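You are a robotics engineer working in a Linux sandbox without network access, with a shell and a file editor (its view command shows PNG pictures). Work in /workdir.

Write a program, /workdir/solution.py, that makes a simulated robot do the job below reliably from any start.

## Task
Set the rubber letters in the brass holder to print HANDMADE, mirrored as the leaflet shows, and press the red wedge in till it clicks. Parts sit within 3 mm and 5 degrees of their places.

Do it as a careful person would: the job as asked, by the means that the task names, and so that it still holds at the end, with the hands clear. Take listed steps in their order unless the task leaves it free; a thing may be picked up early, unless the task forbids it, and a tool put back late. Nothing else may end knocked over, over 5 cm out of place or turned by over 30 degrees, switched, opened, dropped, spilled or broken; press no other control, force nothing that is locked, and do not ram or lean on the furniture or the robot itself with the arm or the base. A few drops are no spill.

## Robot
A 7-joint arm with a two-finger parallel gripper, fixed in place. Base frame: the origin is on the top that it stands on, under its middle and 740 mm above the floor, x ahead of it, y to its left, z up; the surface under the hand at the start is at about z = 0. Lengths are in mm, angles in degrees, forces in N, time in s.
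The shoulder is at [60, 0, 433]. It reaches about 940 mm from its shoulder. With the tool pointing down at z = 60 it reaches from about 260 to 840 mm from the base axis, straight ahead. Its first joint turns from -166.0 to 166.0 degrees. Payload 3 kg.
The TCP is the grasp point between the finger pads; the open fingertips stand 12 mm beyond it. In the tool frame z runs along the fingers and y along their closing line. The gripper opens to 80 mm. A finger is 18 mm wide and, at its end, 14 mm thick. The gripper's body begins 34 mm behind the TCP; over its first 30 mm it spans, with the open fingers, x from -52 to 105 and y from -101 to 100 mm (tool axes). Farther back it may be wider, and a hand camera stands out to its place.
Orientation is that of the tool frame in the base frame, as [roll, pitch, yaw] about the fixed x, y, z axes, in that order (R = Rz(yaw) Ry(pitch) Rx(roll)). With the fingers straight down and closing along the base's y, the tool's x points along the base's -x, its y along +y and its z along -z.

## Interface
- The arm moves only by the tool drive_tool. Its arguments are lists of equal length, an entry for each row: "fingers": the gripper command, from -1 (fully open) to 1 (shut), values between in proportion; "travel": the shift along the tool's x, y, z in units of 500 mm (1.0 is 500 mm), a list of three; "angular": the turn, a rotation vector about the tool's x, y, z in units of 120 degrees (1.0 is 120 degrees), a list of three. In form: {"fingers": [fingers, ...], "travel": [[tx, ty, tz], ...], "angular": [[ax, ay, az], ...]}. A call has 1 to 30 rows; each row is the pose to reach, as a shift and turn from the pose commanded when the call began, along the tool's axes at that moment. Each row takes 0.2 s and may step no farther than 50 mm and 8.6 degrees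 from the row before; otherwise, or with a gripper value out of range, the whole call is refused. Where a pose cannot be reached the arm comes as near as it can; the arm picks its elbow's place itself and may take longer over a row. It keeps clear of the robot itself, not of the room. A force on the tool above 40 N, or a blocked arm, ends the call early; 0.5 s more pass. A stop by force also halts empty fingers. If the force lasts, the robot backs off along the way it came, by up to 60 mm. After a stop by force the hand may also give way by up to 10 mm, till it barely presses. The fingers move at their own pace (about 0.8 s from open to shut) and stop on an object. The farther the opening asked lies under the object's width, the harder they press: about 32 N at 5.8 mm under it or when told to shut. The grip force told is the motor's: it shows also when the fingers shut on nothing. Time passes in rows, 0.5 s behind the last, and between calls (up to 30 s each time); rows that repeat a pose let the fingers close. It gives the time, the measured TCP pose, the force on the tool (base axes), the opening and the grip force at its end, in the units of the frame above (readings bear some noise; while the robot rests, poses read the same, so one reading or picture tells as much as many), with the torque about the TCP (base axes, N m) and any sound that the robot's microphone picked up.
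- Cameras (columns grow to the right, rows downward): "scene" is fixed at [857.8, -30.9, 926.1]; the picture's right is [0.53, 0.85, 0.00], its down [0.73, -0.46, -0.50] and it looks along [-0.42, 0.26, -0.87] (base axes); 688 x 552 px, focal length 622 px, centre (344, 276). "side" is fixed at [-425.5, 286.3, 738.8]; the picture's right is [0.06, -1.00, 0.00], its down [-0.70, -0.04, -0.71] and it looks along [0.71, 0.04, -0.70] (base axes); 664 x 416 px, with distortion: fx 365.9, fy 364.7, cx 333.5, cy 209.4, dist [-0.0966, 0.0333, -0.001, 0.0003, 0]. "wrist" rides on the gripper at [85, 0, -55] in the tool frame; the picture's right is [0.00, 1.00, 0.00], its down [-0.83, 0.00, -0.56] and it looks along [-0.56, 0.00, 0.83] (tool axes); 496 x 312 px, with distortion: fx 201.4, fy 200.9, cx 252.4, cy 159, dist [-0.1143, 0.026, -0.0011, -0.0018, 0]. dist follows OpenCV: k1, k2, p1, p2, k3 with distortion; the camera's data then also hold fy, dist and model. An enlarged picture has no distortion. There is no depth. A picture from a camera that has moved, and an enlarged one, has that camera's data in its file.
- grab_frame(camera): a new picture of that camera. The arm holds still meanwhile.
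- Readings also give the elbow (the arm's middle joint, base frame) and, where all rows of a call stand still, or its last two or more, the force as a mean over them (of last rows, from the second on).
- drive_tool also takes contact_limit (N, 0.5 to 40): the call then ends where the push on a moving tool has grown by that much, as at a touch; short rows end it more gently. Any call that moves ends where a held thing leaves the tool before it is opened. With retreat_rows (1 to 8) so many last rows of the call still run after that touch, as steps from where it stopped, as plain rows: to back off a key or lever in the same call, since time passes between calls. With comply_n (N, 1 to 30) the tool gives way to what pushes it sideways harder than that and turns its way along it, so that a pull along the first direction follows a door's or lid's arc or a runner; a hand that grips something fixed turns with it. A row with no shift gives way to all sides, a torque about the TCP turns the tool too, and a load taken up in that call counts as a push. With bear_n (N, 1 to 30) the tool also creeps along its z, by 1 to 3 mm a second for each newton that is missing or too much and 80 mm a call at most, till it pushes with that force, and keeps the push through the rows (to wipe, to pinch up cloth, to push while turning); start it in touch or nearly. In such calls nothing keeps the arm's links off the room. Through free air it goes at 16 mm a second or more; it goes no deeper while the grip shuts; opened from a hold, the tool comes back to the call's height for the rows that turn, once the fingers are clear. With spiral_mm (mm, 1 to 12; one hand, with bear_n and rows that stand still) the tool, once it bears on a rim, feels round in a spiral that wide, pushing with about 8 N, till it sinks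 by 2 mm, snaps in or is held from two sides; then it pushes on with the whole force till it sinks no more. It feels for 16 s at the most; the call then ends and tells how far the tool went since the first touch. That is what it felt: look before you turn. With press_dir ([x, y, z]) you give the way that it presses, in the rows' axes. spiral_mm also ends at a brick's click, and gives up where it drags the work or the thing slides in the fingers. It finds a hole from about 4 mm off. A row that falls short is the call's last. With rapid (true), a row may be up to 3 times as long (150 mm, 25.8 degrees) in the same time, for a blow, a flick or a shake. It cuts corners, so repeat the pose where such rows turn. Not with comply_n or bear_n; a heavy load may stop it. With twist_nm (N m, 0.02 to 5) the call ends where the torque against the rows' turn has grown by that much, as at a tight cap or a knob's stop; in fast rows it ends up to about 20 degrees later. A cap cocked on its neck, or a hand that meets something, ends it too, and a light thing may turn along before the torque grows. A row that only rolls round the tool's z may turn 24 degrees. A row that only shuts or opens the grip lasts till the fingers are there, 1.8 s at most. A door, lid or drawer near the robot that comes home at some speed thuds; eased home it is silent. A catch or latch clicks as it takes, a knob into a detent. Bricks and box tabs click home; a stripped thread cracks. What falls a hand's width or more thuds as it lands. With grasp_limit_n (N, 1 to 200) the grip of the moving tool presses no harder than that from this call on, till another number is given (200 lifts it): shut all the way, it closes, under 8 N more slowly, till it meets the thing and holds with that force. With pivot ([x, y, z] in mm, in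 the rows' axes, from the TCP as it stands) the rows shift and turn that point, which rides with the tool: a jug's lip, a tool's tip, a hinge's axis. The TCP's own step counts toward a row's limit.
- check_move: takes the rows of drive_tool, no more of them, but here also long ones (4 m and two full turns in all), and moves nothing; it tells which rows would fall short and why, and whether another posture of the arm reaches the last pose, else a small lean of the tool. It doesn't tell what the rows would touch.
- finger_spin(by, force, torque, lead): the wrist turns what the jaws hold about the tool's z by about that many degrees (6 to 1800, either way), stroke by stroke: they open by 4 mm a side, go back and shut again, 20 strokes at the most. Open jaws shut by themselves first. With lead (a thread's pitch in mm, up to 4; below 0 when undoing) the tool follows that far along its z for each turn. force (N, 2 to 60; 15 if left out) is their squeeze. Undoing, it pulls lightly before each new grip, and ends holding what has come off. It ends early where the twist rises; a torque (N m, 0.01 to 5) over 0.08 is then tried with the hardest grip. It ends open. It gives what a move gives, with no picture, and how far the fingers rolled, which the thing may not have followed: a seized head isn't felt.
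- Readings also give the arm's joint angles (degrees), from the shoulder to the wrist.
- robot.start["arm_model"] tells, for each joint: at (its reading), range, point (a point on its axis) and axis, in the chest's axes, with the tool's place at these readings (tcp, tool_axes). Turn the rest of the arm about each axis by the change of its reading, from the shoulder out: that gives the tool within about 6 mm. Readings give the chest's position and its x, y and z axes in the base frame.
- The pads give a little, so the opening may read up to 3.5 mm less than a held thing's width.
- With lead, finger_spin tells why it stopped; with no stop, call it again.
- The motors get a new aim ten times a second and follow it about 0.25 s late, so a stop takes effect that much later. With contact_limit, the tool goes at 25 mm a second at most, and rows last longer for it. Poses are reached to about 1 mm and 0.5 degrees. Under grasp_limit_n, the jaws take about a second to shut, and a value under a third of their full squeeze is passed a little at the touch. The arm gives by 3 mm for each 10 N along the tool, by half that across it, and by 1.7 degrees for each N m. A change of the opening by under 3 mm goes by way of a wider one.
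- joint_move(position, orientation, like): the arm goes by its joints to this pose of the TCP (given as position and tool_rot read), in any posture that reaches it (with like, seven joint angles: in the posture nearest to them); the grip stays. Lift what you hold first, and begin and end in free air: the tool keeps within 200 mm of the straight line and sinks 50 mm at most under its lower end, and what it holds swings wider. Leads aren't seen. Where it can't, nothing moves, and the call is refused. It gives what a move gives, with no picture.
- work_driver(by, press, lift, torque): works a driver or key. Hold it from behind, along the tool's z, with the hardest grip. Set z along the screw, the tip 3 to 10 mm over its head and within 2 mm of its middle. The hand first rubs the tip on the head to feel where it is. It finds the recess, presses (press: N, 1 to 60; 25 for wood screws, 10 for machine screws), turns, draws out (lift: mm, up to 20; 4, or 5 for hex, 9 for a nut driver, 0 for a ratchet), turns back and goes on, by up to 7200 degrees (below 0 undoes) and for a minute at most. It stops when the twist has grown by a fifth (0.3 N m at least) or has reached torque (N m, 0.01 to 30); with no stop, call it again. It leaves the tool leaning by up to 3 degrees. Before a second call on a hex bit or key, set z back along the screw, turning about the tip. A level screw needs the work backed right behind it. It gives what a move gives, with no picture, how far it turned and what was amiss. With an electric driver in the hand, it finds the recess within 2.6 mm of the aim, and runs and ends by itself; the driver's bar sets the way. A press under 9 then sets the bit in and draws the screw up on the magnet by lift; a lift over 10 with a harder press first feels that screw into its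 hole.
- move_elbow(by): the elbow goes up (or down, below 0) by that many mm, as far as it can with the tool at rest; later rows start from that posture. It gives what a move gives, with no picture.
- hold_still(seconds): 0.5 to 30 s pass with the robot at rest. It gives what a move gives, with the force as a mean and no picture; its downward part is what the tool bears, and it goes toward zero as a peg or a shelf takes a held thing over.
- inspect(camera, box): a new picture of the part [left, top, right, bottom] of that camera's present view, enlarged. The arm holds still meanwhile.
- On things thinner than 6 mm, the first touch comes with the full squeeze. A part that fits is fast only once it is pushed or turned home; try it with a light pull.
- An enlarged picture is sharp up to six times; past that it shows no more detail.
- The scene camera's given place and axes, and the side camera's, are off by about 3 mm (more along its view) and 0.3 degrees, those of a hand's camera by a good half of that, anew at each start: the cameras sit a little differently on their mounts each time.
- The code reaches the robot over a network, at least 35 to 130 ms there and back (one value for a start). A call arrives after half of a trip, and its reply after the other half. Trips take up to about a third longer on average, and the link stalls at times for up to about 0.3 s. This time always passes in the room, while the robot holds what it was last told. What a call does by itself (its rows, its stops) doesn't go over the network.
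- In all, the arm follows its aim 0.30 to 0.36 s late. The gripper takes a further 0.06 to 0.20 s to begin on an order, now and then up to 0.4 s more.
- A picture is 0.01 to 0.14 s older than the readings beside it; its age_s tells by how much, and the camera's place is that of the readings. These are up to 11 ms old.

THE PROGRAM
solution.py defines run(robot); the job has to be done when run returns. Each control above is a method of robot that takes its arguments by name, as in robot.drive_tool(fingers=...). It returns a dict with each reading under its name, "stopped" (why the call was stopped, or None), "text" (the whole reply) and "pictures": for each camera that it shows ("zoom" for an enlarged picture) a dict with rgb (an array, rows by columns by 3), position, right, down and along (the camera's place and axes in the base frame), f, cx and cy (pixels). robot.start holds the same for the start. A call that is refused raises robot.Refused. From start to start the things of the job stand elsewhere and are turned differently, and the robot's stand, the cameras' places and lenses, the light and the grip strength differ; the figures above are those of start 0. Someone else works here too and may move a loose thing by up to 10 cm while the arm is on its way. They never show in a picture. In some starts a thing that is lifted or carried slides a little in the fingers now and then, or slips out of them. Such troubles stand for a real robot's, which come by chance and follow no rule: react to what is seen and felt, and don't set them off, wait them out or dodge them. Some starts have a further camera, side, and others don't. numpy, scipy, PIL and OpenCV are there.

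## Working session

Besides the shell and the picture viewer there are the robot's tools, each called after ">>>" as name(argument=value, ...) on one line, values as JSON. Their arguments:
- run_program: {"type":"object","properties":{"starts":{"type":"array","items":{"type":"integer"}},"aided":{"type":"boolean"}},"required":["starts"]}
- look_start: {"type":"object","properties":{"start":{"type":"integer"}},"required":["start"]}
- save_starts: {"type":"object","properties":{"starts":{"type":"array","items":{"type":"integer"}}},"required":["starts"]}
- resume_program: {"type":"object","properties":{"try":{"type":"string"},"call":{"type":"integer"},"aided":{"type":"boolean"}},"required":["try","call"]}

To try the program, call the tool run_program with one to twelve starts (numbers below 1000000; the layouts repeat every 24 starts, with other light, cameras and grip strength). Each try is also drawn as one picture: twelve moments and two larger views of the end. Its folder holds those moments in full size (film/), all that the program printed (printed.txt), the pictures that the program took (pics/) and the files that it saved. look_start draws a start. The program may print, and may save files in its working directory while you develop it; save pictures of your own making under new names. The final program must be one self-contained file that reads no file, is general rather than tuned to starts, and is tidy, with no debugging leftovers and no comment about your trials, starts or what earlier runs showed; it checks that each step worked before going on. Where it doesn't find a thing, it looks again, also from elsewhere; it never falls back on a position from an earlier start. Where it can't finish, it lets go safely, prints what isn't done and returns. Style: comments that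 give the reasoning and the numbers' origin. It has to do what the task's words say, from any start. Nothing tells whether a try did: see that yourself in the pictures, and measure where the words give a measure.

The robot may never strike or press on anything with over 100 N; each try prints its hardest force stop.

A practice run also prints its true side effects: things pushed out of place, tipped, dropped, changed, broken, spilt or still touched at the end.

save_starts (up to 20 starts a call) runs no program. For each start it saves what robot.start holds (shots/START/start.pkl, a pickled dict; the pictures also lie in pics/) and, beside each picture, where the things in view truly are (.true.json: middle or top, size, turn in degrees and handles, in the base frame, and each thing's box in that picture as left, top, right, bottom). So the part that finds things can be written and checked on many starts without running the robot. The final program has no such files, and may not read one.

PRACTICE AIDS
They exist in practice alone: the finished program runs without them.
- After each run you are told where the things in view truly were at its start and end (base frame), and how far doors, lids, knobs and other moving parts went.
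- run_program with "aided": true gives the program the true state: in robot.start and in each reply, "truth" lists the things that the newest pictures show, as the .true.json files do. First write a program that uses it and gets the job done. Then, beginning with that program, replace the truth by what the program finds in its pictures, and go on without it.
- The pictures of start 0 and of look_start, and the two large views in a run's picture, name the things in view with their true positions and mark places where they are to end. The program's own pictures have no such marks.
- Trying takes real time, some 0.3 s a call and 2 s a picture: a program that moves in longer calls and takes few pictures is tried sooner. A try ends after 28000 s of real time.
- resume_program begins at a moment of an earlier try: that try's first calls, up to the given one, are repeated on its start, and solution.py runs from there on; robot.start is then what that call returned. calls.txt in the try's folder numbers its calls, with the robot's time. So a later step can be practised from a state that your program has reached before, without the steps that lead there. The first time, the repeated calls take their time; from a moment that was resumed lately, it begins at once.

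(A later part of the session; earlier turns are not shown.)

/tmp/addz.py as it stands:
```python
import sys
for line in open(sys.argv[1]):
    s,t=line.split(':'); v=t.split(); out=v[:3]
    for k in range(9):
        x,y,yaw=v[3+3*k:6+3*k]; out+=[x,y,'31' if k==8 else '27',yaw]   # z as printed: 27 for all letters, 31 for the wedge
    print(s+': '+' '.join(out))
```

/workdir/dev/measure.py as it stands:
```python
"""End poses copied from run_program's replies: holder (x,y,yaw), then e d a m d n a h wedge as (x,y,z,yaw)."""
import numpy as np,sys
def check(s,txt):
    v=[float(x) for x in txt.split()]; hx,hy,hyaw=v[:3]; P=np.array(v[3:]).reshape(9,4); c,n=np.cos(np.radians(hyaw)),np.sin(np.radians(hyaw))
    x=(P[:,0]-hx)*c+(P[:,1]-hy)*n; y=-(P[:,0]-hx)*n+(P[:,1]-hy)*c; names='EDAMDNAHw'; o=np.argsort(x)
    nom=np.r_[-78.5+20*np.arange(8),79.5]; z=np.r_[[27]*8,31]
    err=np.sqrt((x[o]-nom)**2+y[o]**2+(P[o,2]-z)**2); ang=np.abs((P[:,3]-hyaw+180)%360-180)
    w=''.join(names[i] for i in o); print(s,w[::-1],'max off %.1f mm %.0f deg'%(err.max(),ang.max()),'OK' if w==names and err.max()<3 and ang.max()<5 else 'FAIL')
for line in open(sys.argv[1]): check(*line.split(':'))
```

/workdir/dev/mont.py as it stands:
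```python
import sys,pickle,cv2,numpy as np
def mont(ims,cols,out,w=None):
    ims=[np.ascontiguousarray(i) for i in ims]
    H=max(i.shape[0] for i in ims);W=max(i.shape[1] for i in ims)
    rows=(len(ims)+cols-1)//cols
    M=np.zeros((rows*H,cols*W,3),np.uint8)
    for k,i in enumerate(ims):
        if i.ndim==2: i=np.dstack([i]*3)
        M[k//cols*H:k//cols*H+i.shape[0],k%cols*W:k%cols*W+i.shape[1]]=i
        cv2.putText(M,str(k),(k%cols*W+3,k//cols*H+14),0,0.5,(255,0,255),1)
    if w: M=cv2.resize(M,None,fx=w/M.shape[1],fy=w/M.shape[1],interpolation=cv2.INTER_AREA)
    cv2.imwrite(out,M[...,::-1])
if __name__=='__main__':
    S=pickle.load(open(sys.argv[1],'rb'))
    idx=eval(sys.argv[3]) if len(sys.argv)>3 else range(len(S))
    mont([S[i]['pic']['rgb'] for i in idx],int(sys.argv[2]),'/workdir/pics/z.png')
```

>>> run_program(starts=[144,145,146,147,148,149,150,151,152,153,154,155])

```text
start 144: the program ran to its end; ended at 941 s after 582 calls; force stops 0; side effects: none; picture: runs/027_start144/film.png
truly, at the start (base frame, mm): brass letter holder middle [247.0, 230.0, 13.0], turned -77.0 degrees; rubber letter e middle [20.0, 511.0, 18.0], turned 175.0 degrees; rubber letter d middle [359.0, 190.0, 18.0], turned -39.0 degrees; rubber letter a middle [438.0, 363.0, 18.0], turned -45.0 degrees; rubber letter m middle [781.0, 311.0, 18.0], turned 59.0 degrees; rubber letter d middle [-102.0, 318.0, 10.0], turned 9.0 degrees; rubber letter n middle [668.0, 431.0, 18.0], turned 127.0 degrees; rubber letter a middle [175.0, 226.0, 18.0], turned 64.0 degrees; rubber letter h middle [204.0, 402.0, 18.0], turned 35.0 degrees; red wedge middle [668.0, 219.0, 28.0], turned -61.0 degrees; rubber letter t middle [20.0, 351.0, 24.0], turned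 11.0 degrees; rubber letter s middle [33.0, 282.0, 24.0], turned 11.0 degrees; first letter board middle [26.0, 316.0, 6.0], turned 11.0 degrees; word stamp leaflet middle [337.0, 565.0, 133.0], turned -2.0 degrees
truly, at the end (base frame, mm): brass letter holder middle [263.0, 232.0, 13.0], turned -77.0 degrees; rubber letter e middle [246.0, 308.0, 27.0], turned -77.0 degrees; rubber letter d middle [250.0, 288.0, 27.0], turned -77.0 degrees; rubber letter a middle [272.0, 191.0, 27.0], turned -77.0 degrees; rubber letter m middle [259.0, 249.0, 27.0], turned -77.0 degrees; rubber letter d middle [263.0, 230.0, 27.0], turned -77.0 degrees; rubber letter n middle [268.0, 210.0, 27.0], turned -77.0 degrees; rubber letter a middle [254.0, 269.0, 27.0], turned -77.0 degrees; rubber letter h middle [277.0, 171.0, 27.0], turned -77.0 degrees; red wedge middle [281.0, 153.0, 31.0], turned -76.0 degrees; rubber letter s middle [33.0, 282.0, 24.0], turned 11.0 degrees; word stamp leaflet middle [337.0, 565.0, 133.0], turned -2.0 degrees; first letter board middle [26.0, 316.0, 6.0], turned 11.0 degrees; rubber letter t middle [19.0, 350.0, 24.0], turned 11.0 degrees; second letter board middle [614.0, 294.0, 9.0], turned 0.0 degrees
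HANDMADE is set, and the wedge has clicked in.

start 145: the program ran to its end; ended at 679 s after 423 calls; force stops 0; side effects: none; picture: runs/027_start145/film.png
truly, at the start (base frame, mm): brass letter holder middle [351.0, -321.0, 13.0], turned 91.0 degrees; rubber letter e middle [288.0, -139.0, 24.0], turned -101.0 degrees; rubber letter d middle [272.0, -437.0, 18.0], turned 3.0 degrees; rubber letter a middle [352.0, -516.0, 24.0], turned 104.0 degrees; rubber letter m middle [278.0, -201.0, 18.0], turned 65.0 degrees; rubber letter d middle [284.0, -277.0, 18.0], turned -15.0 degrees; rubber letter n middle [162.0, -459.0, 18.0], turned 138.0 degrees; rubber letter a middle [417.0, -64.0, 18.0], turned 162.0 degrees; rubber letter h middle [295.0, 35.0, 24.0], turned 53.0 degrees; red wedge middle [228.0, -381.0, 22.0], turned -124.0 degrees; rubber letter t middle [330.0, -52.0, 24.0], turned -87.0 degrees; rubber letter s middle [260.0, -56.0, 24.0], turned -87.0 degrees; first letter board middle [295.0, -54.0, 6.0], turned -87.0 degrees; word stamp leaflet middle [575.0, -350.0, 133.0], turned -86.0 degrees; album leaflet middle [584.0, -330.0, 743.0], turned -90.0 degrees
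truly, at the end (base frame, mm): brass letter holder middle [351.0, -321.0, 13.0], turned 91.0 degrees; rubber letter e middle [353.0, -399.0, 27.0], turned 91.0 degrees; rubber letter d middle [353.0, -379.0, 27.0], turned 91.0 degrees; rubber letter a middle [352.0, -359.0, 27.0], turned 91.0 degrees; rubber letter m middle [351.0, -339.0, 27.0], turned 91.0 degrees; rubber letter d middle [351.0, -319.0, 27.0], turned 91.0 degrees; rubber letter n middle [350.0, -299.0, 27.0], turned 91.0 degrees; rubber letter a middle [351.0, -279.0, 27.0], turned 91.0 degrees; rubber letter h middle [350.0, -259.0, 27.0], turned 91.0 degrees; red wedge middle [349.0, -240.0, 31.0], turned 92.0 degrees; word stamp leaflet middle [575.0, -350.0, 133.0], turned -86.0 degrees; rubber letter t middle [330.0, -52.0, 24.0], turned -87.0 degrees; rubber letter s middle [260.0, -56.0, 24.0], turned -87.0 degrees; first letter board middle [295.0, -54.0, 6.0], turned -87.0 degrees; second letter board middle [285.0, -621.0, 9.0], turned -89.0 degrees; rubber letter r middle [320.0, -681.0, 24.0], turned -89.0 degrees
HANDMADE is set, and the wedge has clicked in.

start 146: the program ran to its end; ended at 891 s after 534 calls; force stops 0; side effects: none; picture: runs/027_start146/film.png
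truly, at the start (base frame, mm): brass letter holder middle [305.0, 199.0, 13.0], turned -99.0 degrees; rubber letter e middle [210.0, 74.0, 18.0], turned -65.0 degrees; rubber letter d middle [561.0, 40.0, 18.0], turned -151.0 degrees; rubber letter a middle [549.0, -243.0, 10.0], turned -53.0 degrees; rubber letter m middle [663.0, -193.0, 18.0], turned 99.0 degrees; rubber letter d middle [199.0, 416.0, 18.0], turned -8.0 degrees; rubber letter n middle [234.0, -116.0, 18.0], turned 115.0 degrees; rubber letter a middle [337.0, 45.0, 18.0], turned 94.0 degrees; rubber letter h middle [34.0, 438.0, 18.0], turned 119.0 degrees; red wedge middle [496.0, 27.0, 28.0], turned 166.0 degrees; word stamp leaflet middle [507.0, 307.0, 133.0], turned -48.0 degrees; rubber letter t middle [151.0, 338.0, 24.0], turned -53.0 degrees; first letter board middle [123.0, 317.0, 6.0], turned -53.0 degrees; rubber letter s middle [95.0, 296.0, 24.0], turned -53.0 degrees
truly, at the end (base frame, mm): brass letter holder middle [305.0, 199.0, 13.0], turned -99.0 degrees; rubber letter e middle [317.0, 276.0, 27.0], turned -99.0 degrees; rubber letter d middle [304.0, 197.0, 27.0], turned -99.0 degrees; rubber letter a middle [298.0, 158.0, 27.0], turned -99.0 degrees; rubber letter m middle [307.0, 217.0, 27.0], turned -99.0 degrees; rubber letter d middle [313.0, 257.0, 27.0], turned -99.0 degrees; rubber letter n middle [301.0, 177.0, 27.0], turned -99.0 degrees; rubber letter a middle [310.0, 237.0, 27.0], turned -99.0 degrees; rubber letter h middle [296.0, 138.0, 27.0], turned -99.0 degrees; red wedge middle [293.0, 119.0, 31.0], turned -99.0 degrees; word stamp leaflet middle [507.0, 307.0, 133.0], turned -48.0 degrees; rubber letter t middle [151.0, 338.0, 24.0], turned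 -53.0 degrees; rubber letter s middle [95.0, 296.0, 24.0], turned -53.0 degrees; first letter board middle [123.0, 317.0, 6.0], turned -53.0 degrees
HANDMADE is set, and the wedge has clicked in.

start 147: the program ran to its end; ended at 819 s after 488 calls; force stops 0; side effects: none; picture: runs/027_start147/film.png
truly, at the start (base frame, mm): brass letter holder middle [317.0, 115.0, 13.0], turned 90.0 degrees; rubber letter e middle [16.0, 227.0, 24.0], turned 92.0 degrees; rubber letter d middle [441.0, 114.0, 18.0], turned -132.0 degrees; rubber letter a middle [706.0, 461.0, 18.0], turned -90.0 degrees; rubber letter m middle [495.0, 224.0, 18.0], turned -26.0 degrees; rubber letter d middle [260.0, 346.0, 18.0], turned -100.0 degrees; rubber letter n middle [257.0, 232.0, 18.0], turned 36.0 degrees; rubber letter a middle [485.0, 329.0, 18.0], turned -152.0 degrees; rubber letter h middle [108.0, 487.0, 18.0], turned -150.0 degrees; red wedge middle [781.0, 347.0, 7.0], turned -168.0 degrees; second letter board middle [675.0, 235.0, 9.0], turned -3.0 degrees; rubber letter o middle [733.0, 197.0, 24.0], turned -3.0 degrees; rubber letter r middle [737.0, 266.0, 24.0], turned -3.0 degrees
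truly, at the end (base frame, mm): brass letter holder middle [317.0, 115.0, 13.0], turned 90.0 degrees; rubber letter e middle [317.0, 37.0, 27.0], turned 90.0 degrees; rubber letter d middle [317.0, 57.0, 27.0], turned 90.0 degrees; rubber letter a middle [317.0, 157.0, 27.0], turned 90.0 degrees; rubber letter m middle [317.0, 97.0, 27.0], turned 90.0 degrees; rubber letter d middle [317.0, 117.0, 27.0], turned 90.0 degrees; rubber letter n middle [317.0, 137.0, 27.0], turned 90.0 degrees; rubber letter a middle [317.0, 77.0, 27.0], turned 90.0 degrees; rubber letter h middle [317.0, 177.0, 27.0], turned 90.0 degrees; red wedge middle [317.0, 196.0, 31.0], turned 90.0 degrees; rubber letter s middle [112.0, 222.0, 24.0], turned -3.0 degrees; rubber letter t middle [115.0, 292.0, 24.0], turned -3.0 degrees; first letter board middle [114.0, 257.0, 6.0], turned -3.0 degrees; word stamp leaflet middle [358.0, 519.0, 133.0], turned 2.0 degrees; second letter board middle [675.0, 235.0, 9.0], turned -3.0 degrees
HANDMADE is set, and the wedge has clicked in.

start 148: the program ran to its end; ended at 781 s after 465 calls; force stops 0; side effects: none; picture: runs/027_start148/film.png
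truly, at the start (base frame, mm): brass letter holder middle [472.0, -109.0, 13.0], turned 40.0 degrees; rubber letter e middle [284.0, -103.0, 18.0], turned 93.0 degrees; rubber letter d middle [645.0, -454.0, 18.0], turned -47.0 degrees; rubber letter a middle [434.0, -231.0, 18.0], turned -148.0 degrees; rubber letter m middle [557.0, -142.0, 18.0], turned -98.0 degrees; rubber letter d middle [339.0, 245.0, 18.0], turned 156.0 degrees; rubber letter n middle [351.0, -116.0, 18.0], turned -58.0 degrees; rubber letter a middle [472.0, 0.0, 18.0], turned -156.0 degrees; rubber letter h middle [393.0, 84.0, 18.0], turned 100.0 degrees; red wedge middle [873.0, -182.0, 22.0], turned -149.0 degrees; word stamp leaflet middle [634.0, 106.0, 133.0], turned -46.0 degrees; rubber letter t middle [271.0, 139.0, 24.0], turned -45.0 degrees; rubber letter s middle [221.0, 90.0, 24.0], turned -45.0 degrees; first letter board middle [246.0, 115.0, 6.0], turned -45.0 degrees; album leaflet middle [646.0, 109.0, 743.0], turned -45.0 degrees
truly, at the end (base frame, mm): brass letter holder middle [472.0, -109.0, 13.0], turned 40.0 degrees; rubber letter e middle [412.0, -159.0, 27.0], turned 40.0 degrees; rubber letter d middle [427.0, -146.0, 27.0], turned 40.0 degrees; rubber letter a middle [443.0, -134.0, 27.0], turned 40.0 degrees; rubber letter m middle [458.0, -120.0, 27.0], turned 40.0 degrees; rubber letter d middle [473.0, -108.0, 27.0], turned 40.0 degrees; rubber letter n middle [488.0, -95.0, 27.0], turned 40.0 degrees; rubber letter a middle [503.0, -82.0, 27.0], turned 40.0 degrees; rubber letter h middle [519.0, -69.0, 27.0], turned 40.0 degrees; red wedge middle [533.0, -57.0, 31.0], turned 40.0 degrees; word stamp leaflet middle [634.0, 106.0, 133.0], turned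 -46.0 degrees; second letter board middle [652.0, -291.0, 9.0], turned -45.0 degrees; rubber letter r middle [719.0, -309.0, 24.0], turned -45.0 degrees; rubber letter o middle [670.0, -359.0, 24.0], turned -45.0 degrees; rubber letter t middle [271.0, 139.0, 24.0], turned -45.0 degrees; rubber letter s middle [221.0, 90.0, 24.0], turned -45.0 degrees
HANDMADE is set, and the wedge has clicked in.

start 149: the program ran to its end; ended at 795 s after 511 calls; force stops 0; side effects: none; picture: runs/027_start149/film.png
truly, at the start (base frame, mm): brass letter holder middle [293.0, 447.0, 13.0], turned -2.0 degrees; rubber letter e middle [396.0, 691.0, 18.0], turned -48.0 degrees; rubber letter d middle [387.0, 392.0, 18.0], turned 89.0 degrees; rubber letter a middle [312.0, 335.0, 18.0], turned 107.0 degrees; rubber letter m middle [300.0, 592.0, 18.0], turned -16.0 degrees; rubber letter d middle [334.0, 541.0, 18.0], turned -170.0 degrees; rubber letter n middle [369.0, 71.0, 24.0], turned 65.0 degrees; rubber letter a middle [269.0, 381.0, 18.0], turned 129.0 degrees; rubber letter h middle [291.0, 628.0, 10.0], turned 73.0 degrees; red wedge middle [159.0, 229.0, 22.0], turned -44.0 degrees; second letter board middle [305.0, 183.0, 9.0], turned -90.0 degrees; rubber letter o middle [270.0, 123.0, 24.0], turned -90.0 degrees; rubber letter r middle [340.0, 123.0, 24.0], turned -90.0 degrees; word stamp leaflet middle [580.0, 488.0, 133.0], turned -90.0 degrees; rubber letter s middle [258.0, 755.0, 24.0], turned -94.0 degrees
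truly, at the end (base frame, mm): brass letter holder middle [292.0, 447.0, 13.0], turned -3.0 degrees; rubber letter e middle [214.0, 451.0, 27.0], turned -3.0 degrees; rubber letter d middle [294.0, 447.0, 27.0], turned -3.0 degrees; rubber letter a middle [334.0, 446.0, 27.0], turned -3.0 degrees; rubber letter m middle [274.0, 448.0, 27.0], turned -3.0 degrees; rubber letter d middle [234.0, 451.0, 27.0], turned -3.0 degrees; rubber letter n middle [314.0, 446.0, 27.0], turned -3.0 degrees; rubber letter a middle [254.0, 449.0, 27.0], turned -3.0 degrees; rubber letter h middle [354.0, 445.0, 27.0], turned -3.0 degrees; red wedge middle [372.0, 444.0, 31.0], turned -3.0 degrees; word stamp leaflet middle [580.0, 488.0, 133.0], turned -90.0 degrees; second letter board middle [305.0, 183.0, 9.0], turned -90.0 degrees; rubber letter o middle [270.0, 123.0, 24.0], turned -90.0 degrees; rubber letter r middle [340.0, 123.0, 24.0], turned -90.0 degrees; rubber letter t middle [328.0, 750.0, 24.0], turned -94.0 degrees; rubber letter s middle [258.0, 755.0, 24.0], turned -94.0 degrees
HANDMADE is set, and the wedge has clicked in.

start 150: the program ran to its end; ended at 915 s after 542 calls; force stops 0; side effects: none; picture: runs/027_start150/film.png
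truly, at the start (base frame, mm): brass letter holder middle [407.0, 225.0, 13.0], turned 101.0 degrees; rubber letter e middle [236.0, 393.0, 18.0], turned 47.0 degrees; rubber letter d middle [576.0, 178.0, 18.0], turned -9.0 degrees; rubber letter a middle [334.0, 411.0, 18.0], turned -141.0 degrees; rubber letter m middle [517.0, 179.0, 18.0], turned 72.0 degrees; rubber letter d middle [20.0, 415.0, 10.0], turned -4.0 degrees; rubber letter n middle [669.0, 405.0, 10.0], turned 96.0 degrees; rubber letter a middle [402.0, 390.0, 18.0], turned 77.0 degrees; rubber letter h middle [95.0, 384.0, 24.0], turned -17.0 degrees; red wedge middle [516.0, 103.0, 22.0], turned 55.0 degrees
truly, at the end (base frame, mm): brass letter holder middle [407.0, 225.0, 13.0], turned 101.0 degrees; rubber letter e middle [422.0, 148.0, 27.0], turned 101.0 degrees; rubber letter d middle [418.0, 168.0, 27.0], turned 101.0 degrees; rubber letter a middle [399.0, 266.0, 27.0], turned 101.0 degrees; rubber letter m middle [411.0, 207.0, 27.0], turned 101.0 degrees; rubber letter d middle [407.0, 226.0, 27.0], turned 101.0 degrees; rubber letter n middle [403.0, 246.0, 27.0], turned 101.0 degrees; rubber letter a middle [415.0, 187.0, 27.0], turned 101.0 degrees; rubber letter h middle [396.0, 285.0, 27.0], turned 101.0 degrees; red wedge middle [392.0, 304.0, 31.0], turned 101.0 degrees; second letter board middle [617.0, 305.0, 9.0], turned 0.0 degrees; rubber letter o middle [677.0, 270.0, 24.0], turned 0.0 degrees; rubber letter r middle [677.0, 340.0, 24.0], turned 0.0 degrees; word stamp leaflet middle [352.0, 585.0, 133.0], turned 1.0 degrees
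HANDMADE is set, and the wedge has clicked in.

start 151: the program ran to its end; ended at 726 s after 466 calls; force stops 0; side effects: none; picture: runs/027_start151/film.png
truly, at the start (base frame, mm): brass letter holder middle [403.0, 516.0, 13.0], turned -30.0 degrees; rubber letter e middle [297.0, 415.0, 18.0], turned -120.0 degrees; rubber letter d middle [224.0, 597.0, 18.0], turned -83.0 degrees; rubber letter a middle [465.0, 643.0, 24.0], turned 108.0 degrees; rubber letter m middle [384.0, 621.0, 10.0], turned -16.0 degrees; rubber letter d middle [336.0, 445.0, 18.0], turned 34.0 degrees; rubber letter n middle [512.0, 546.0, 18.0], turned -168.0 degrees; rubber letter a middle [339.0, 232.0, 18.0], turned -164.0 degrees; rubber letter h middle [194.0, 445.0, 18.0], turned -99.0 degrees; red wedge middle [316.0, 694.0, 22.0], turned 98.0 degrees; word stamp leaflet middle [103.0, 702.0, 133.0], turned 49.0 degrees; rubber letter t middle [73.0, 342.0, 24.0], turned 45.0 degrees; rubber letter s middle [122.0, 292.0, 24.0], turned 45.0 degrees; first letter board middle [98.0, 317.0, 6.0], turned 45.0 degrees
truly, at the end (base frame, mm): brass letter holder middle [402.0, 516.0, 13.0], turned -30.0 degrees; rubber letter e middle [334.0, 554.0, 27.0], turned -30.0 degrees; rubber letter d middle [404.0, 515.0, 27.0], turned -30.0 degrees; rubber letter a middle [369.0, 535.0, 27.0], turned -30.0 degrees; rubber letter m middle [387.0, 525.0, 27.0], turned -30.0 degrees; rubber letter d middle [352.0, 544.0, 27.0], turned -30.0 degrees; rubber letter n middle [421.0, 505.0, 27.0], turned -30.0 degrees; rubber letter a middle [439.0, 495.0, 27.0], turned -30.0 degrees; rubber letter h middle [456.0, 485.0, 27.0], turned -30.0 degrees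; red wedge middle [472.0, 476.0, 31.0], turned -30.0 degrees; second letter board middle [514.0, 708.0, 9.0], turned 47.0 degrees; rubber letter o middle [580.0, 728.0, 24.0], turned 47.0 degrees; word stamp leaflet middle [103.0, 702.0, 133.0], turned 49.0 degrees; rubber letter r middle [529.0, 776.0, 24.0], turned 47.0 degrees; rubber letter s middle [122.0, 292.0, 24.0], turned 45.0 degrees; rubber letter t middle [73.0, 342.0, 24.0], turned 45.0 degrees
HANDMADE is set, and the wedge has clicked in.

start 152: the program ran to its end; ended at 871 s after 538 calls; force stops 0; side effects: none; picture: runs/027_start152/film.png
truly, at the start (base frame, mm): brass letter holder middle [327.0, 199.0, 13.0], turned -92.0 degrees; rubber letter e middle [258.0, 351.0, 18.0], turned 140.0 degrees; rubber letter d middle [442.0, 260.0, 18.0], turned -169.0 degrees; rubber letter a middle [475.0, 428.0, 18.0], turned -73.0 degrees; rubber letter m middle [613.0, 508.0, 18.0], turned -108.0 degrees; rubber letter d middle [-77.0, 337.0, 10.0], turned -14.0 degrees; rubber letter n middle [633.0, 133.0, 18.0], turned 82.0 degrees; rubber letter a middle [-134.0, 426.0, 18.0], turned -34.0 degrees; rubber letter h middle [122.0, 307.0, 24.0], turned 146.0 degrees; red wedge middle [426.0, 393.0, 22.0], turned -104.0 degrees; word stamp leaflet middle [318.0, 564.0, 133.0], turned 3.0 degrees; second letter board middle [635.0, 299.0, 9.0], turned -4.0 degrees; rubber letter t middle [43.0, 340.0, 24.0], turned 0.0 degrees; rubber letter r middle [698.0, 329.0, 24.0], turned -4.0 degrees; rubber letter s middle [43.0, 270.0, 24.0], turned 0.0 degrees; first letter board middle [43.0, 305.0, 6.0], turned 0.0 degrees
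truly, at the end (base frame, mm): brass letter holder middle [327.0, 199.0, 13.0], turned -92.0 degrees; rubber letter e middle [330.0, 277.0, 27.0], turned -92.0 degrees; rubber letter d middle [329.0, 257.0, 27.0], turned -92.0 degrees; rubber letter a middle [329.0, 237.0, 27.0], turned -92.0 degrees; rubber letter m middle [328.0, 217.0, 27.0], turned -92.0 degrees; rubber letter d middle [327.0, 197.0, 27.0], turned -92.0 degrees; rubber letter n middle [326.0, 177.0, 27.0], turned -92.0 degrees; rubber letter a middle [326.0, 157.0, 27.0], turned -92.0 degrees; rubber letter h middle [326.0, 137.0, 27.0], turned -92.0 degrees; red wedge middle [325.0, 118.0, 31.0], turned -92.0 degrees; rubber letter s middle [43.0, 270.0, 24.0], turned 0.0 degrees; rubber letter t middle [43.0, 340.0, 24.0], turned 0.0 degrees; first letter board middle [43.0, 305.0, 6.0], turned 0.0 degrees; word stamp leaflet middle [318.0, 564.0, 133.0], turned 3.0 degrees
HANDMADE is set, and the wedge has clicked in.

start 153: the program ran to its end; ended at 1030 s after 614 calls; force stops 0; side effects: none; picture: runs/027_start153/film.png
truly, at the start (base frame, mm): brass letter holder middle [461.0, 156.0, 13.0], turned 117.0 degrees; rubber letter e middle [361.0, 127.0, 18.0], turned 62.0 degrees; rubber letter d middle [674.0, 153.0, 18.0], turned -120.0 degrees; rubber letter a middle [662.0, 368.0, 10.0], turned 27.0 degrees; rubber letter m middle [476.0, 297.0, 18.0], turned 160.0 degrees; rubber letter d middle [237.0, 211.0, 24.0], turned -111.0 degrees; rubber letter n middle [848.0, 167.0, 10.0], turned -151.0 degrees; rubber letter a middle [224.0, 370.0, 18.0], turned 102.0 degrees; rubber letter h middle [355.0, 219.0, 18.0], turned -121.0 degrees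; red wedge middle [884.0, 137.0, 22.0], turned 124.0 degrees; second letter board middle [733.0, 265.0, 9.0], turned 2.0 degrees; rubber letter o middle [794.0, 232.0, 24.0], turned 2.0 degrees; rubber letter r middle [793.0, 302.0, 24.0], turned 2.0 degrees
truly, at the end (base frame, mm): brass letter holder middle [461.0, 156.0, 13.0], turned 117.0 degrees; rubber letter e middle [496.0, 87.0, 27.0], turned 117.0 degrees; rubber letter d middle [487.0, 105.0, 27.0], turned 117.0 degrees; rubber letter a middle [478.0, 123.0, 27.0], turned 117.0 degrees; rubber letter m middle [469.0, 140.0, 27.0], turned 117.0 degrees; rubber letter d middle [459.0, 158.0, 27.0], turned 117.0 degrees; rubber letter n middle [450.0, 176.0, 27.0], turned 117.0 degrees; rubber letter a middle [441.0, 194.0, 27.0], turned 117.0 degrees; rubber letter h middle [432.0, 211.0, 27.0], turned 117.0 degrees; red wedge middle [423.0, 228.0, 31.0], turned 117.0 degrees; second letter board middle [733.0, 265.0, 9.0], turned 2.0 degrees; word stamp leaflet middle [448.0, 513.0, 133.0], turned -3.0 degrees; rubber letter o middle [794.0, 232.0, 24.0], turned 2.0 degrees; rubber letter r middle [793.0, 302.0, 24.0], turned 2.0 degrees; rubber letter s middle [143.0, 209.0, 24.0], turned -5.0 degrees; rubber letter t middle [150.0, 279.0, 24.0], turned -5.0 degrees
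HANDMADE is set, and the wedge has clicked in.

start 154: the program ran to its end; ended at 892 s after 550 calls; force stops 0; side effects: none; picture: runs/027_start154/film.png
truly, at the start (base frame, mm): brass letter holder middle [272.0, 337.0, 13.0], turned -9.0 degrees; rubber letter e middle [140.0, 265.0, 18.0], turned -171.0 degrees; rubber letter d middle [780.0, 270.0, 18.0], turned -60.0 degrees; rubber letter a middle [301.0, 215.0, 18.0], turned 95.0 degrees; rubber letter m middle [508.0, 224.0, 24.0], turned -83.0 degrees; rubber letter d middle [244.0, 201.0, 18.0], turned 126.0 degrees; rubber letter n middle [736.0, 176.0, 18.0], turned -125.0 degrees; rubber letter a middle [188.0, 178.0, 18.0], turned 153.0 degrees; rubber letter h middle [119.0, 328.0, 18.0], turned 105.0 degrees; red wedge middle [419.0, 260.0, 28.0], turned 167.0 degrees; word stamp leaflet middle [264.0, 533.0, 133.0], turned 2.0 degrees; album leaflet middle [280.0, 534.0, 743.0], turned 0.0 degrees; rubber letter t middle [-7.0, 290.0, 24.0], turned 0.0 degrees
truly, at the end (base frame, mm): brass letter holder middle [272.0, 337.0, 13.0], turned -9.0 degrees; rubber letter e middle [195.0, 348.0, 27.0], turned -9.0 degrees; rubber letter d middle [274.0, 336.0, 27.0], turned -9.0 degrees; rubber letter a middle [234.0, 343.0, 27.0], turned -9.0 degrees; rubber letter m middle [254.0, 340.0, 27.0], turned -9.0 degrees; rubber letter d middle [215.0, 346.0, 27.0], turned -9.0 degrees; rubber letter n middle [293.0, 333.0, 27.0], turned -9.0 degrees; rubber letter a middle [313.0, 330.0, 27.0], turned -9.0 degrees; rubber letter h middle [333.0, 327.0, 27.0], turned -9.0 degrees; red wedge middle [351.0, 324.0, 31.0], turned -9.0 degrees; word stamp leaflet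 middle [264.0, 533.0, 133.0], turned 2.0 degrees; second letter board middle [548.0, 240.0, 9.0], turned 9.0 degrees; rubber letter r middle [601.0, 284.0, 24.0], turned 9.0 degrees; rubber letter o middle [612.0, 215.0, 24.0], turned 9.0 degrees; rubber letter t middle [-7.0, 290.0, 24.0], turned 0.0 degrees; rubber letter s middle [-7.0, 220.0, 24.0], turned 0.0 degrees
HANDMADE is set, and the wedge has clicked in.

start 155: the program ran to its end; ended at 1056 s after 622 calls; force stops 0; side effects: none; picture: runs/027_start155/film.png
truly, at the start (base frame, mm): brass letter holder middle [292.0, 210.0, 13.0], turned 114.0 degrees; rubber letter e middle [50.0, 418.0, 18.0], turned -75.0 degrees; rubber letter d middle [667.0, 197.0, 10.0], turned 99.0 degrees; rubber letter a middle [535.0, 197.0, 10.0], turned 55.0 degrees; rubber letter m middle [407.0, 278.0, 18.0], turned -77.0 degrees; rubber letter d middle [135.0, 440.0, 18.0], turned 13.0 degrees; rubber letter n middle [821.0, 265.0, 18.0], turned 76.0 degrees; rubber letter a middle [438.0, 318.0, 18.0], turned -71.0 degrees; rubber letter h middle [6.0, 542.0, 18.0], turned 53.0 degrees; red wedge middle [791.0, 236.0, 7.0], turned 102.0 degrees; word stamp leaflet middle [338.0, 580.0, 133.0], turned 0.0 degrees; rubber letter t middle [56.0, 328.0, 24.0], turned -6.0 degrees; rubber letter s middle [48.0, 259.0, 24.0], turned -6.0 degrees; first letter board middle [52.0, 293.0, 6.0], turned -6.0 degrees; album leaflet middle [330.0, 584.0, 743.0], turned 0.0 degrees
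truly, at the end (base frame, mm): brass letter holder middle [292.0, 210.0, 13.0], turned 114.0 degrees; rubber letter e middle [324.0, 139.0, 27.0], turned 114.0 degrees; rubber letter d middle [291.0, 211.0, 27.0], turned 114.0 degrees; rubber letter a middle [275.0, 248.0, 27.0], turned 114.0 degrees; rubber letter m middle [299.0, 193.0, 27.0], turned 114.0 degrees; rubber letter d middle [316.0, 157.0, 27.0], turned 114.0 degrees; rubber letter n middle [283.0, 230.0, 27.0], turned 114.0 degrees; rubber letter a middle [308.0, 175.0, 27.0], turned 114.0 degrees; rubber letter h middle [266.0, 266.0, 27.0], turned 114.0 degrees; red wedge middle [259.0, 284.0, 31.0], turned 113.0 degrees; rubber letter s middle [48.0, 259.0, 24.0], turned -6.0 degrees; rubber letter t middle [56.0, 328.0, 24.0], turned -6.0 degrees; first letter board middle [52.0, 293.0, 6.0], turned -6.0 degrees; word stamp leaflet middle [338.0, 580.0, 133.0], turned 0.0 degrees; second letter board middle [622.0, 296.0, 9.0], turned 1.0 degrees; rubber letter o middle [682.0, 261.0, 24.0], turned 1.0 degrees
HANDMADE is set, and the wedge has clicked in.
```

```bash
cd /workdir && cat > /tmp/r027.txt <<'EOF'
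144: 263 232 -77  246 308 -77 250 288 -77 272 191 -77 259 249 -77 263 230 -77 268 210 -77 254 269 -77 277 171 -77 281 153 -76
145: 351 -321 91  353 -399 91 353 -379 91 352 -359 91 351 -339 91 351 -319 91 350 -299 91 351 -279 91 350 -259 91 349 -240 92
146: 305 199 -99  317 276 -99 304 197 -99 298 158 -99 307 217 -99 313 257 -99 301 177 -99 310 237 -99 296 138 -99 293 119 -99
147: 317 115 90  317 37 90 317 57 90 317 157 90 317 97 90 317 117 90 317 137 90 317 77 90 317 177 90 317 196 90
148: 472 -109 40  412 -159 40 427 -146 40 443 -134 40 458 -120 40 473 -108 40 488 -95 40 503 -82 40 519 -69 40 533 -57 40
149: 292 447 -3  214 451 -3 294 447 -3 334 446 -3 274 448 -3 234 451 -3 314 446 -3 254 449 -3 354 445 -3 372 444 -3
150: 407 225 101  422 148 101 418 168 101 399 266 101 411 207 101 407 226 101 403 246 101 415 187 101 396 285 101 392 304 101
151: 402 516 -30  334 554 -30 404 515 -30 369 535 -30 387 525 -30 352 544 -30 421 505 -30 439 495 -30 456 485 -30 472 476 -30
152: 327 199 -92  330 277 -92 329 257 -92 329 237 -92 328 217 -92 327 197 -92 326 177 -92 326 157 -92 326 137 -92 325 118 -92
153: 461 156 117  496 87 117 487 105 117 478 123 117 469 140 117 459 158 117 450 176 117 441 194 117 432 211 117 423 228 117
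154: 272 337 -9  195 348 -9 274 336 -9 234 343 -9 254 340 -9 215 346 -9 293 333 -9 313 330 -9 333 327 -9 351 324 -9
155: 292 210 114  324 139 114 291 211 114 275 248 114 299 193 114 316 157 114 283 230 114 308 175 114 266 266 114 259 284 113
EOF
python /tmp/addz.py /tmp/r027.txt > /tmp/r027z.txt && python dev/measure.py /tmp/r027z.txt; md5sum solution.py runs/027_start155/solution.py
```

```text
144 wHANDMADE max off 1.5 mm 1 deg OK
145 wHANDMADE max off 1.6 mm 1 deg OK
146 wHANDMADE max off 1.5 mm 0 deg OK
147 wHANDMADE max off 1.5 mm 0 deg OK
148 wHANDMADE max off 0.9 mm 0 deg OK
149 wHANDMADE max off 1.4 mm 0 deg OK
150 wHANDMADE max off 1.0 mm 0 deg OK
151 wHANDMADE max off 1.4 mm 0 deg OK
152 wHANDMADE max off 1.7 mm 0 deg OK
153 wHANDMADE max off 2.2 mm 0 deg OK
154 wHANDMADE max off 1.4 mm 0 deg OK
155 wHANDMADE max off 1.5 mm 1 deg OK
5e49a0e3236c41b74b8a62c97cfb54bf  solution.py
5e49a0e3236c41b74b8a62c97cfb54bf  runs/027_start155/solution.py
```

View /workdir/runs/027_start155/film.png

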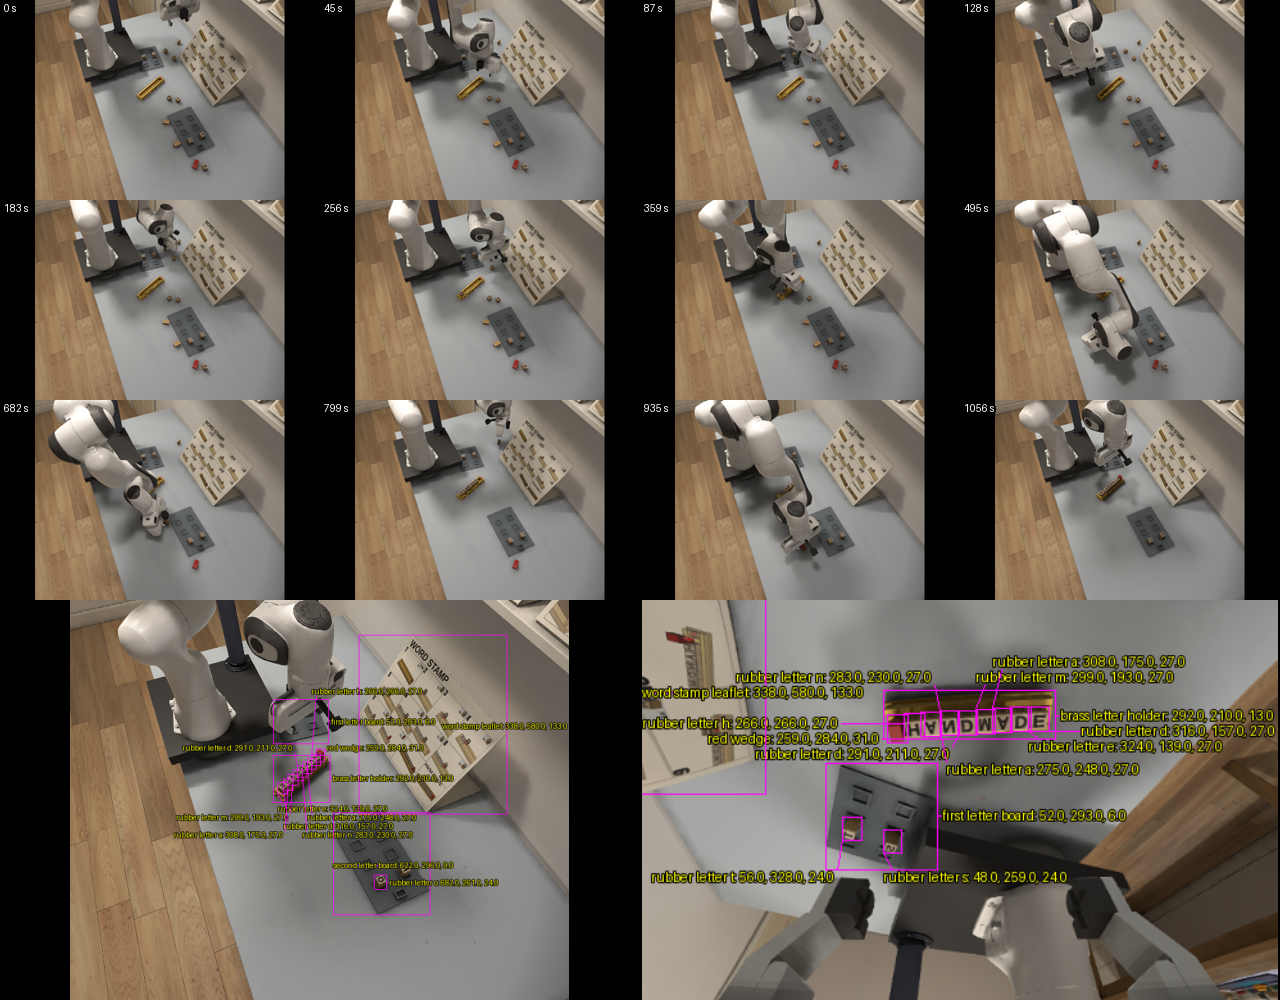

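```bash
cd /workdir && cat /tmp/mont.py; ls runs/027_start155/pics | head -20; ls runs/027_start155/pics | wc -l; grep -n "^class \|^def \|    def " solution.py | sed -n 60,220p
```

```text
import sys,glob,cv2,numpy as np
d,a,b,out=sys.argv[1],int(sys.argv[2]),int(sys.argv[3]),sys.argv[4]
fs=sorted([(int(f.split('/')[-1].split('_')[0]),f) for f in glob.glob(d+'/pics/*.png')]); fs=[x for x in fs if a<=x[0]<=b]
W,H=330,208; ims=[]
for n,f in fs:
    im=cv2.resize(cv2.imread(f),(W,H),interpolation=cv2.INTER_AREA); im=np.clip(im*1.35,0,255).astype(np.uint8); cv2.putText(im,str(n),(4,16),0,0.55,(0,255,255),1); ims.append(im)
while len(ims)%5: ims.append(np.zeros((H,W,3),np.uint8))
cv2.imwrite(out,np.vstack([np.hstack(ims[i:i+5]) for i in range(0,len(ims),5)])); print(len(fs))
000_scene.json
000_scene.png
000_side.json
000_side.png
000_wrist.json
000_wrist.png
004_wrist.json
004_wrist.png
007_wrist.json
007_wrist.png
009_wrist.json
009_wrist.png
010_zoom.json
010_zoom.png
012_zoom.json
012_zoom.png
016_wrist.json
016_wrist.png
017_zoom.json
017_zoom.png
326
642:    def centre(self):
646:    def box(self):
650:    def level(self):
654:    def seen_closely(self):
657:    def note(self, view, T):
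662:        def agrees(old_view, old):
680:    def read(self):
702:    def refit(self, view):
713:def match_holder(view, near):
722:def ends_shown(view, brass, T):
742:def fit_holder(view, T, ends):
753:def mark_seen(view, T):
785:def finger_points(opening):
790:def hand_boxes(opening):
798:def riding(tools, points):
804:def least_gap(spots, obstacles, cap=60.0):
817:def tool_down(yaw, tilt=0.0):
822:class Kinematics:
825:    def __init__(self, start):
836:    def forward(self, joints):
849:    def solve(self, goals, swivel, aside):
858:    def follow(self, goals, seeds, rounds=12):
879:    def strain(self, joints):
884:    def balls(self, joints):
903:class Room:
906:    def __init__(self, kinematics, leaflet, frame):
918:    def on_bench(self, points, border=0):
923:    def arm_gap(self, joints, floor=0):
929:    def solve(self, goals, kinds=POSTURES):
940:    def postures(self, goal):
945:    def free_gap(self, joints, body):
956:class Stuck(Exception):
960:class Arm:
963:    def __init__(self, robot):
973:    def tool(self):
978:    def joints(self):
981:    def call(self, control, **arguments):
993:    def drive(self, steps, **options):
999:    def move(self, goal, row=25.0, **options):
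1009:    def settle(self, goal, within=0.35):
1017:    def grip(self, opening):
1024:    def body(self):
1031:    def route(self, end):
1040:        def free(a, b):
1056:        def over(joints):
1068:        def span(way):
1071:        def shortened(way):
1095:    def swing(self, end):
1108:    def travel(self, end):
1119:    def look_from(self, point, distance, elevations, azimuths=range(0, 360, 20)):
1136:    def camera(self):
1143:    def view(self, picture):
1149:    def frame(self):
1152:    def zoom(self, points, border):
1170:class Bench:
1175:    def __init__(self, arm):
1185:    def boxes(self, but=None):
1190:    def obstacles(self, but=None):
1195:    def is_bare(self, points):
1199:    def chart_bare(self, view):
1211:    def blobs(self, view, warm):
1226:    def look(self, pieces=True):
1232:        def cold(spots, but=None):
1263:    def close_up(self, points, border, but=None):
1270:    def examine(self, at, radius, levels=(2,)):
1284:    def see(self, piece):
1295:    def study(self, piece):
1307:    def set_holder(self, T):
1313:    def holder_view(self, T, points, loose=True):
1321:    def spot_holder(self, view, near):
1336:    def track_holder(self):
1352:    def calibrate(self, least):
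1366:        def solved(offset):
1380:    def look_at_holder(self, sides, x=0.0, distance=190, elevations=(56, 45, 68)):
1393:    def find_holder(self, end=1):
1406:    def search(self, near, done, radius=2000, pieces=True):
1429:    def search_holder(self):
1445:    def missing(self):
1450:    def unread(self):
1454:    def take_stock(self):
1458:        def complete():
1480:    def clear_doubt(self, at):
1487:    def seated(self, step):
1496:        def fitted(x):
1510:    def find_seated(self, step):
1519:    def check_row(self):
1552:def grips(shape, T, turns=SQUARE):
1584:def resting(shape, rest, at=np.zeros(3), yaw=0.0):
1589:def rests_for(piece):
1600:class Planner:
1603:    def __init__(self, bench):
1608:    def crowding(self, tools, openings, obstacles=None, level=0.0, least=1.2):
1633:    def way_out(self, tool, joints, width, obstacles, load, straight=False):
1660:    def slot_place(self, piece, held, width, slot, least):
1673:    def spots(self, piece):
1691:    def next_grips(self, piece, rest):
1700:    def bench_place(self, piece, held, width, rest, joints, least):
1724:    def spot_free(self, piece, grip, place):
1730:    def place(self, piece, grip, slot):
1739:    def grip(self, piece, slot):
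1759:    def grip_for(self, piece, lines, rests, slot, askew):
1788:    def blockers(self, slot):
1795:    def slots_roomy(self, holder):
1805:    def holder_drag(self):
1836:def squared(held):
1843:class Job:
1846:    def __init__(self, robot):
1853:    def survey(self):
1883:    def leave(self, tool, shifts):
1889:    def take(self, piece, grip):
1936:    def see_hold(self, piece, grip):
1944:        def refit(step):
1948:        def merit(found):
1965:    def bring(self, piece, grip, slot):
1999:    def release(self, piece, grip, way, floors):
2011:    def set_down(self, piece, grip, place):
2020:    def insert(self, piece, grip, slot, way):
2027:        def at(x, y, z):
2030:        def offset():
2063:    def press(self, heard, force):
2072:    def press_wedge(self, wedge, slot):
2086:    def drag_holder(self):
2107:    def confirm(self, piece):
2125:    def drop_suspicions(self):
2129:    def advance(self):
2177:    def work(self):
2191:    def stand_back(self):
2205:def run(robot):
```

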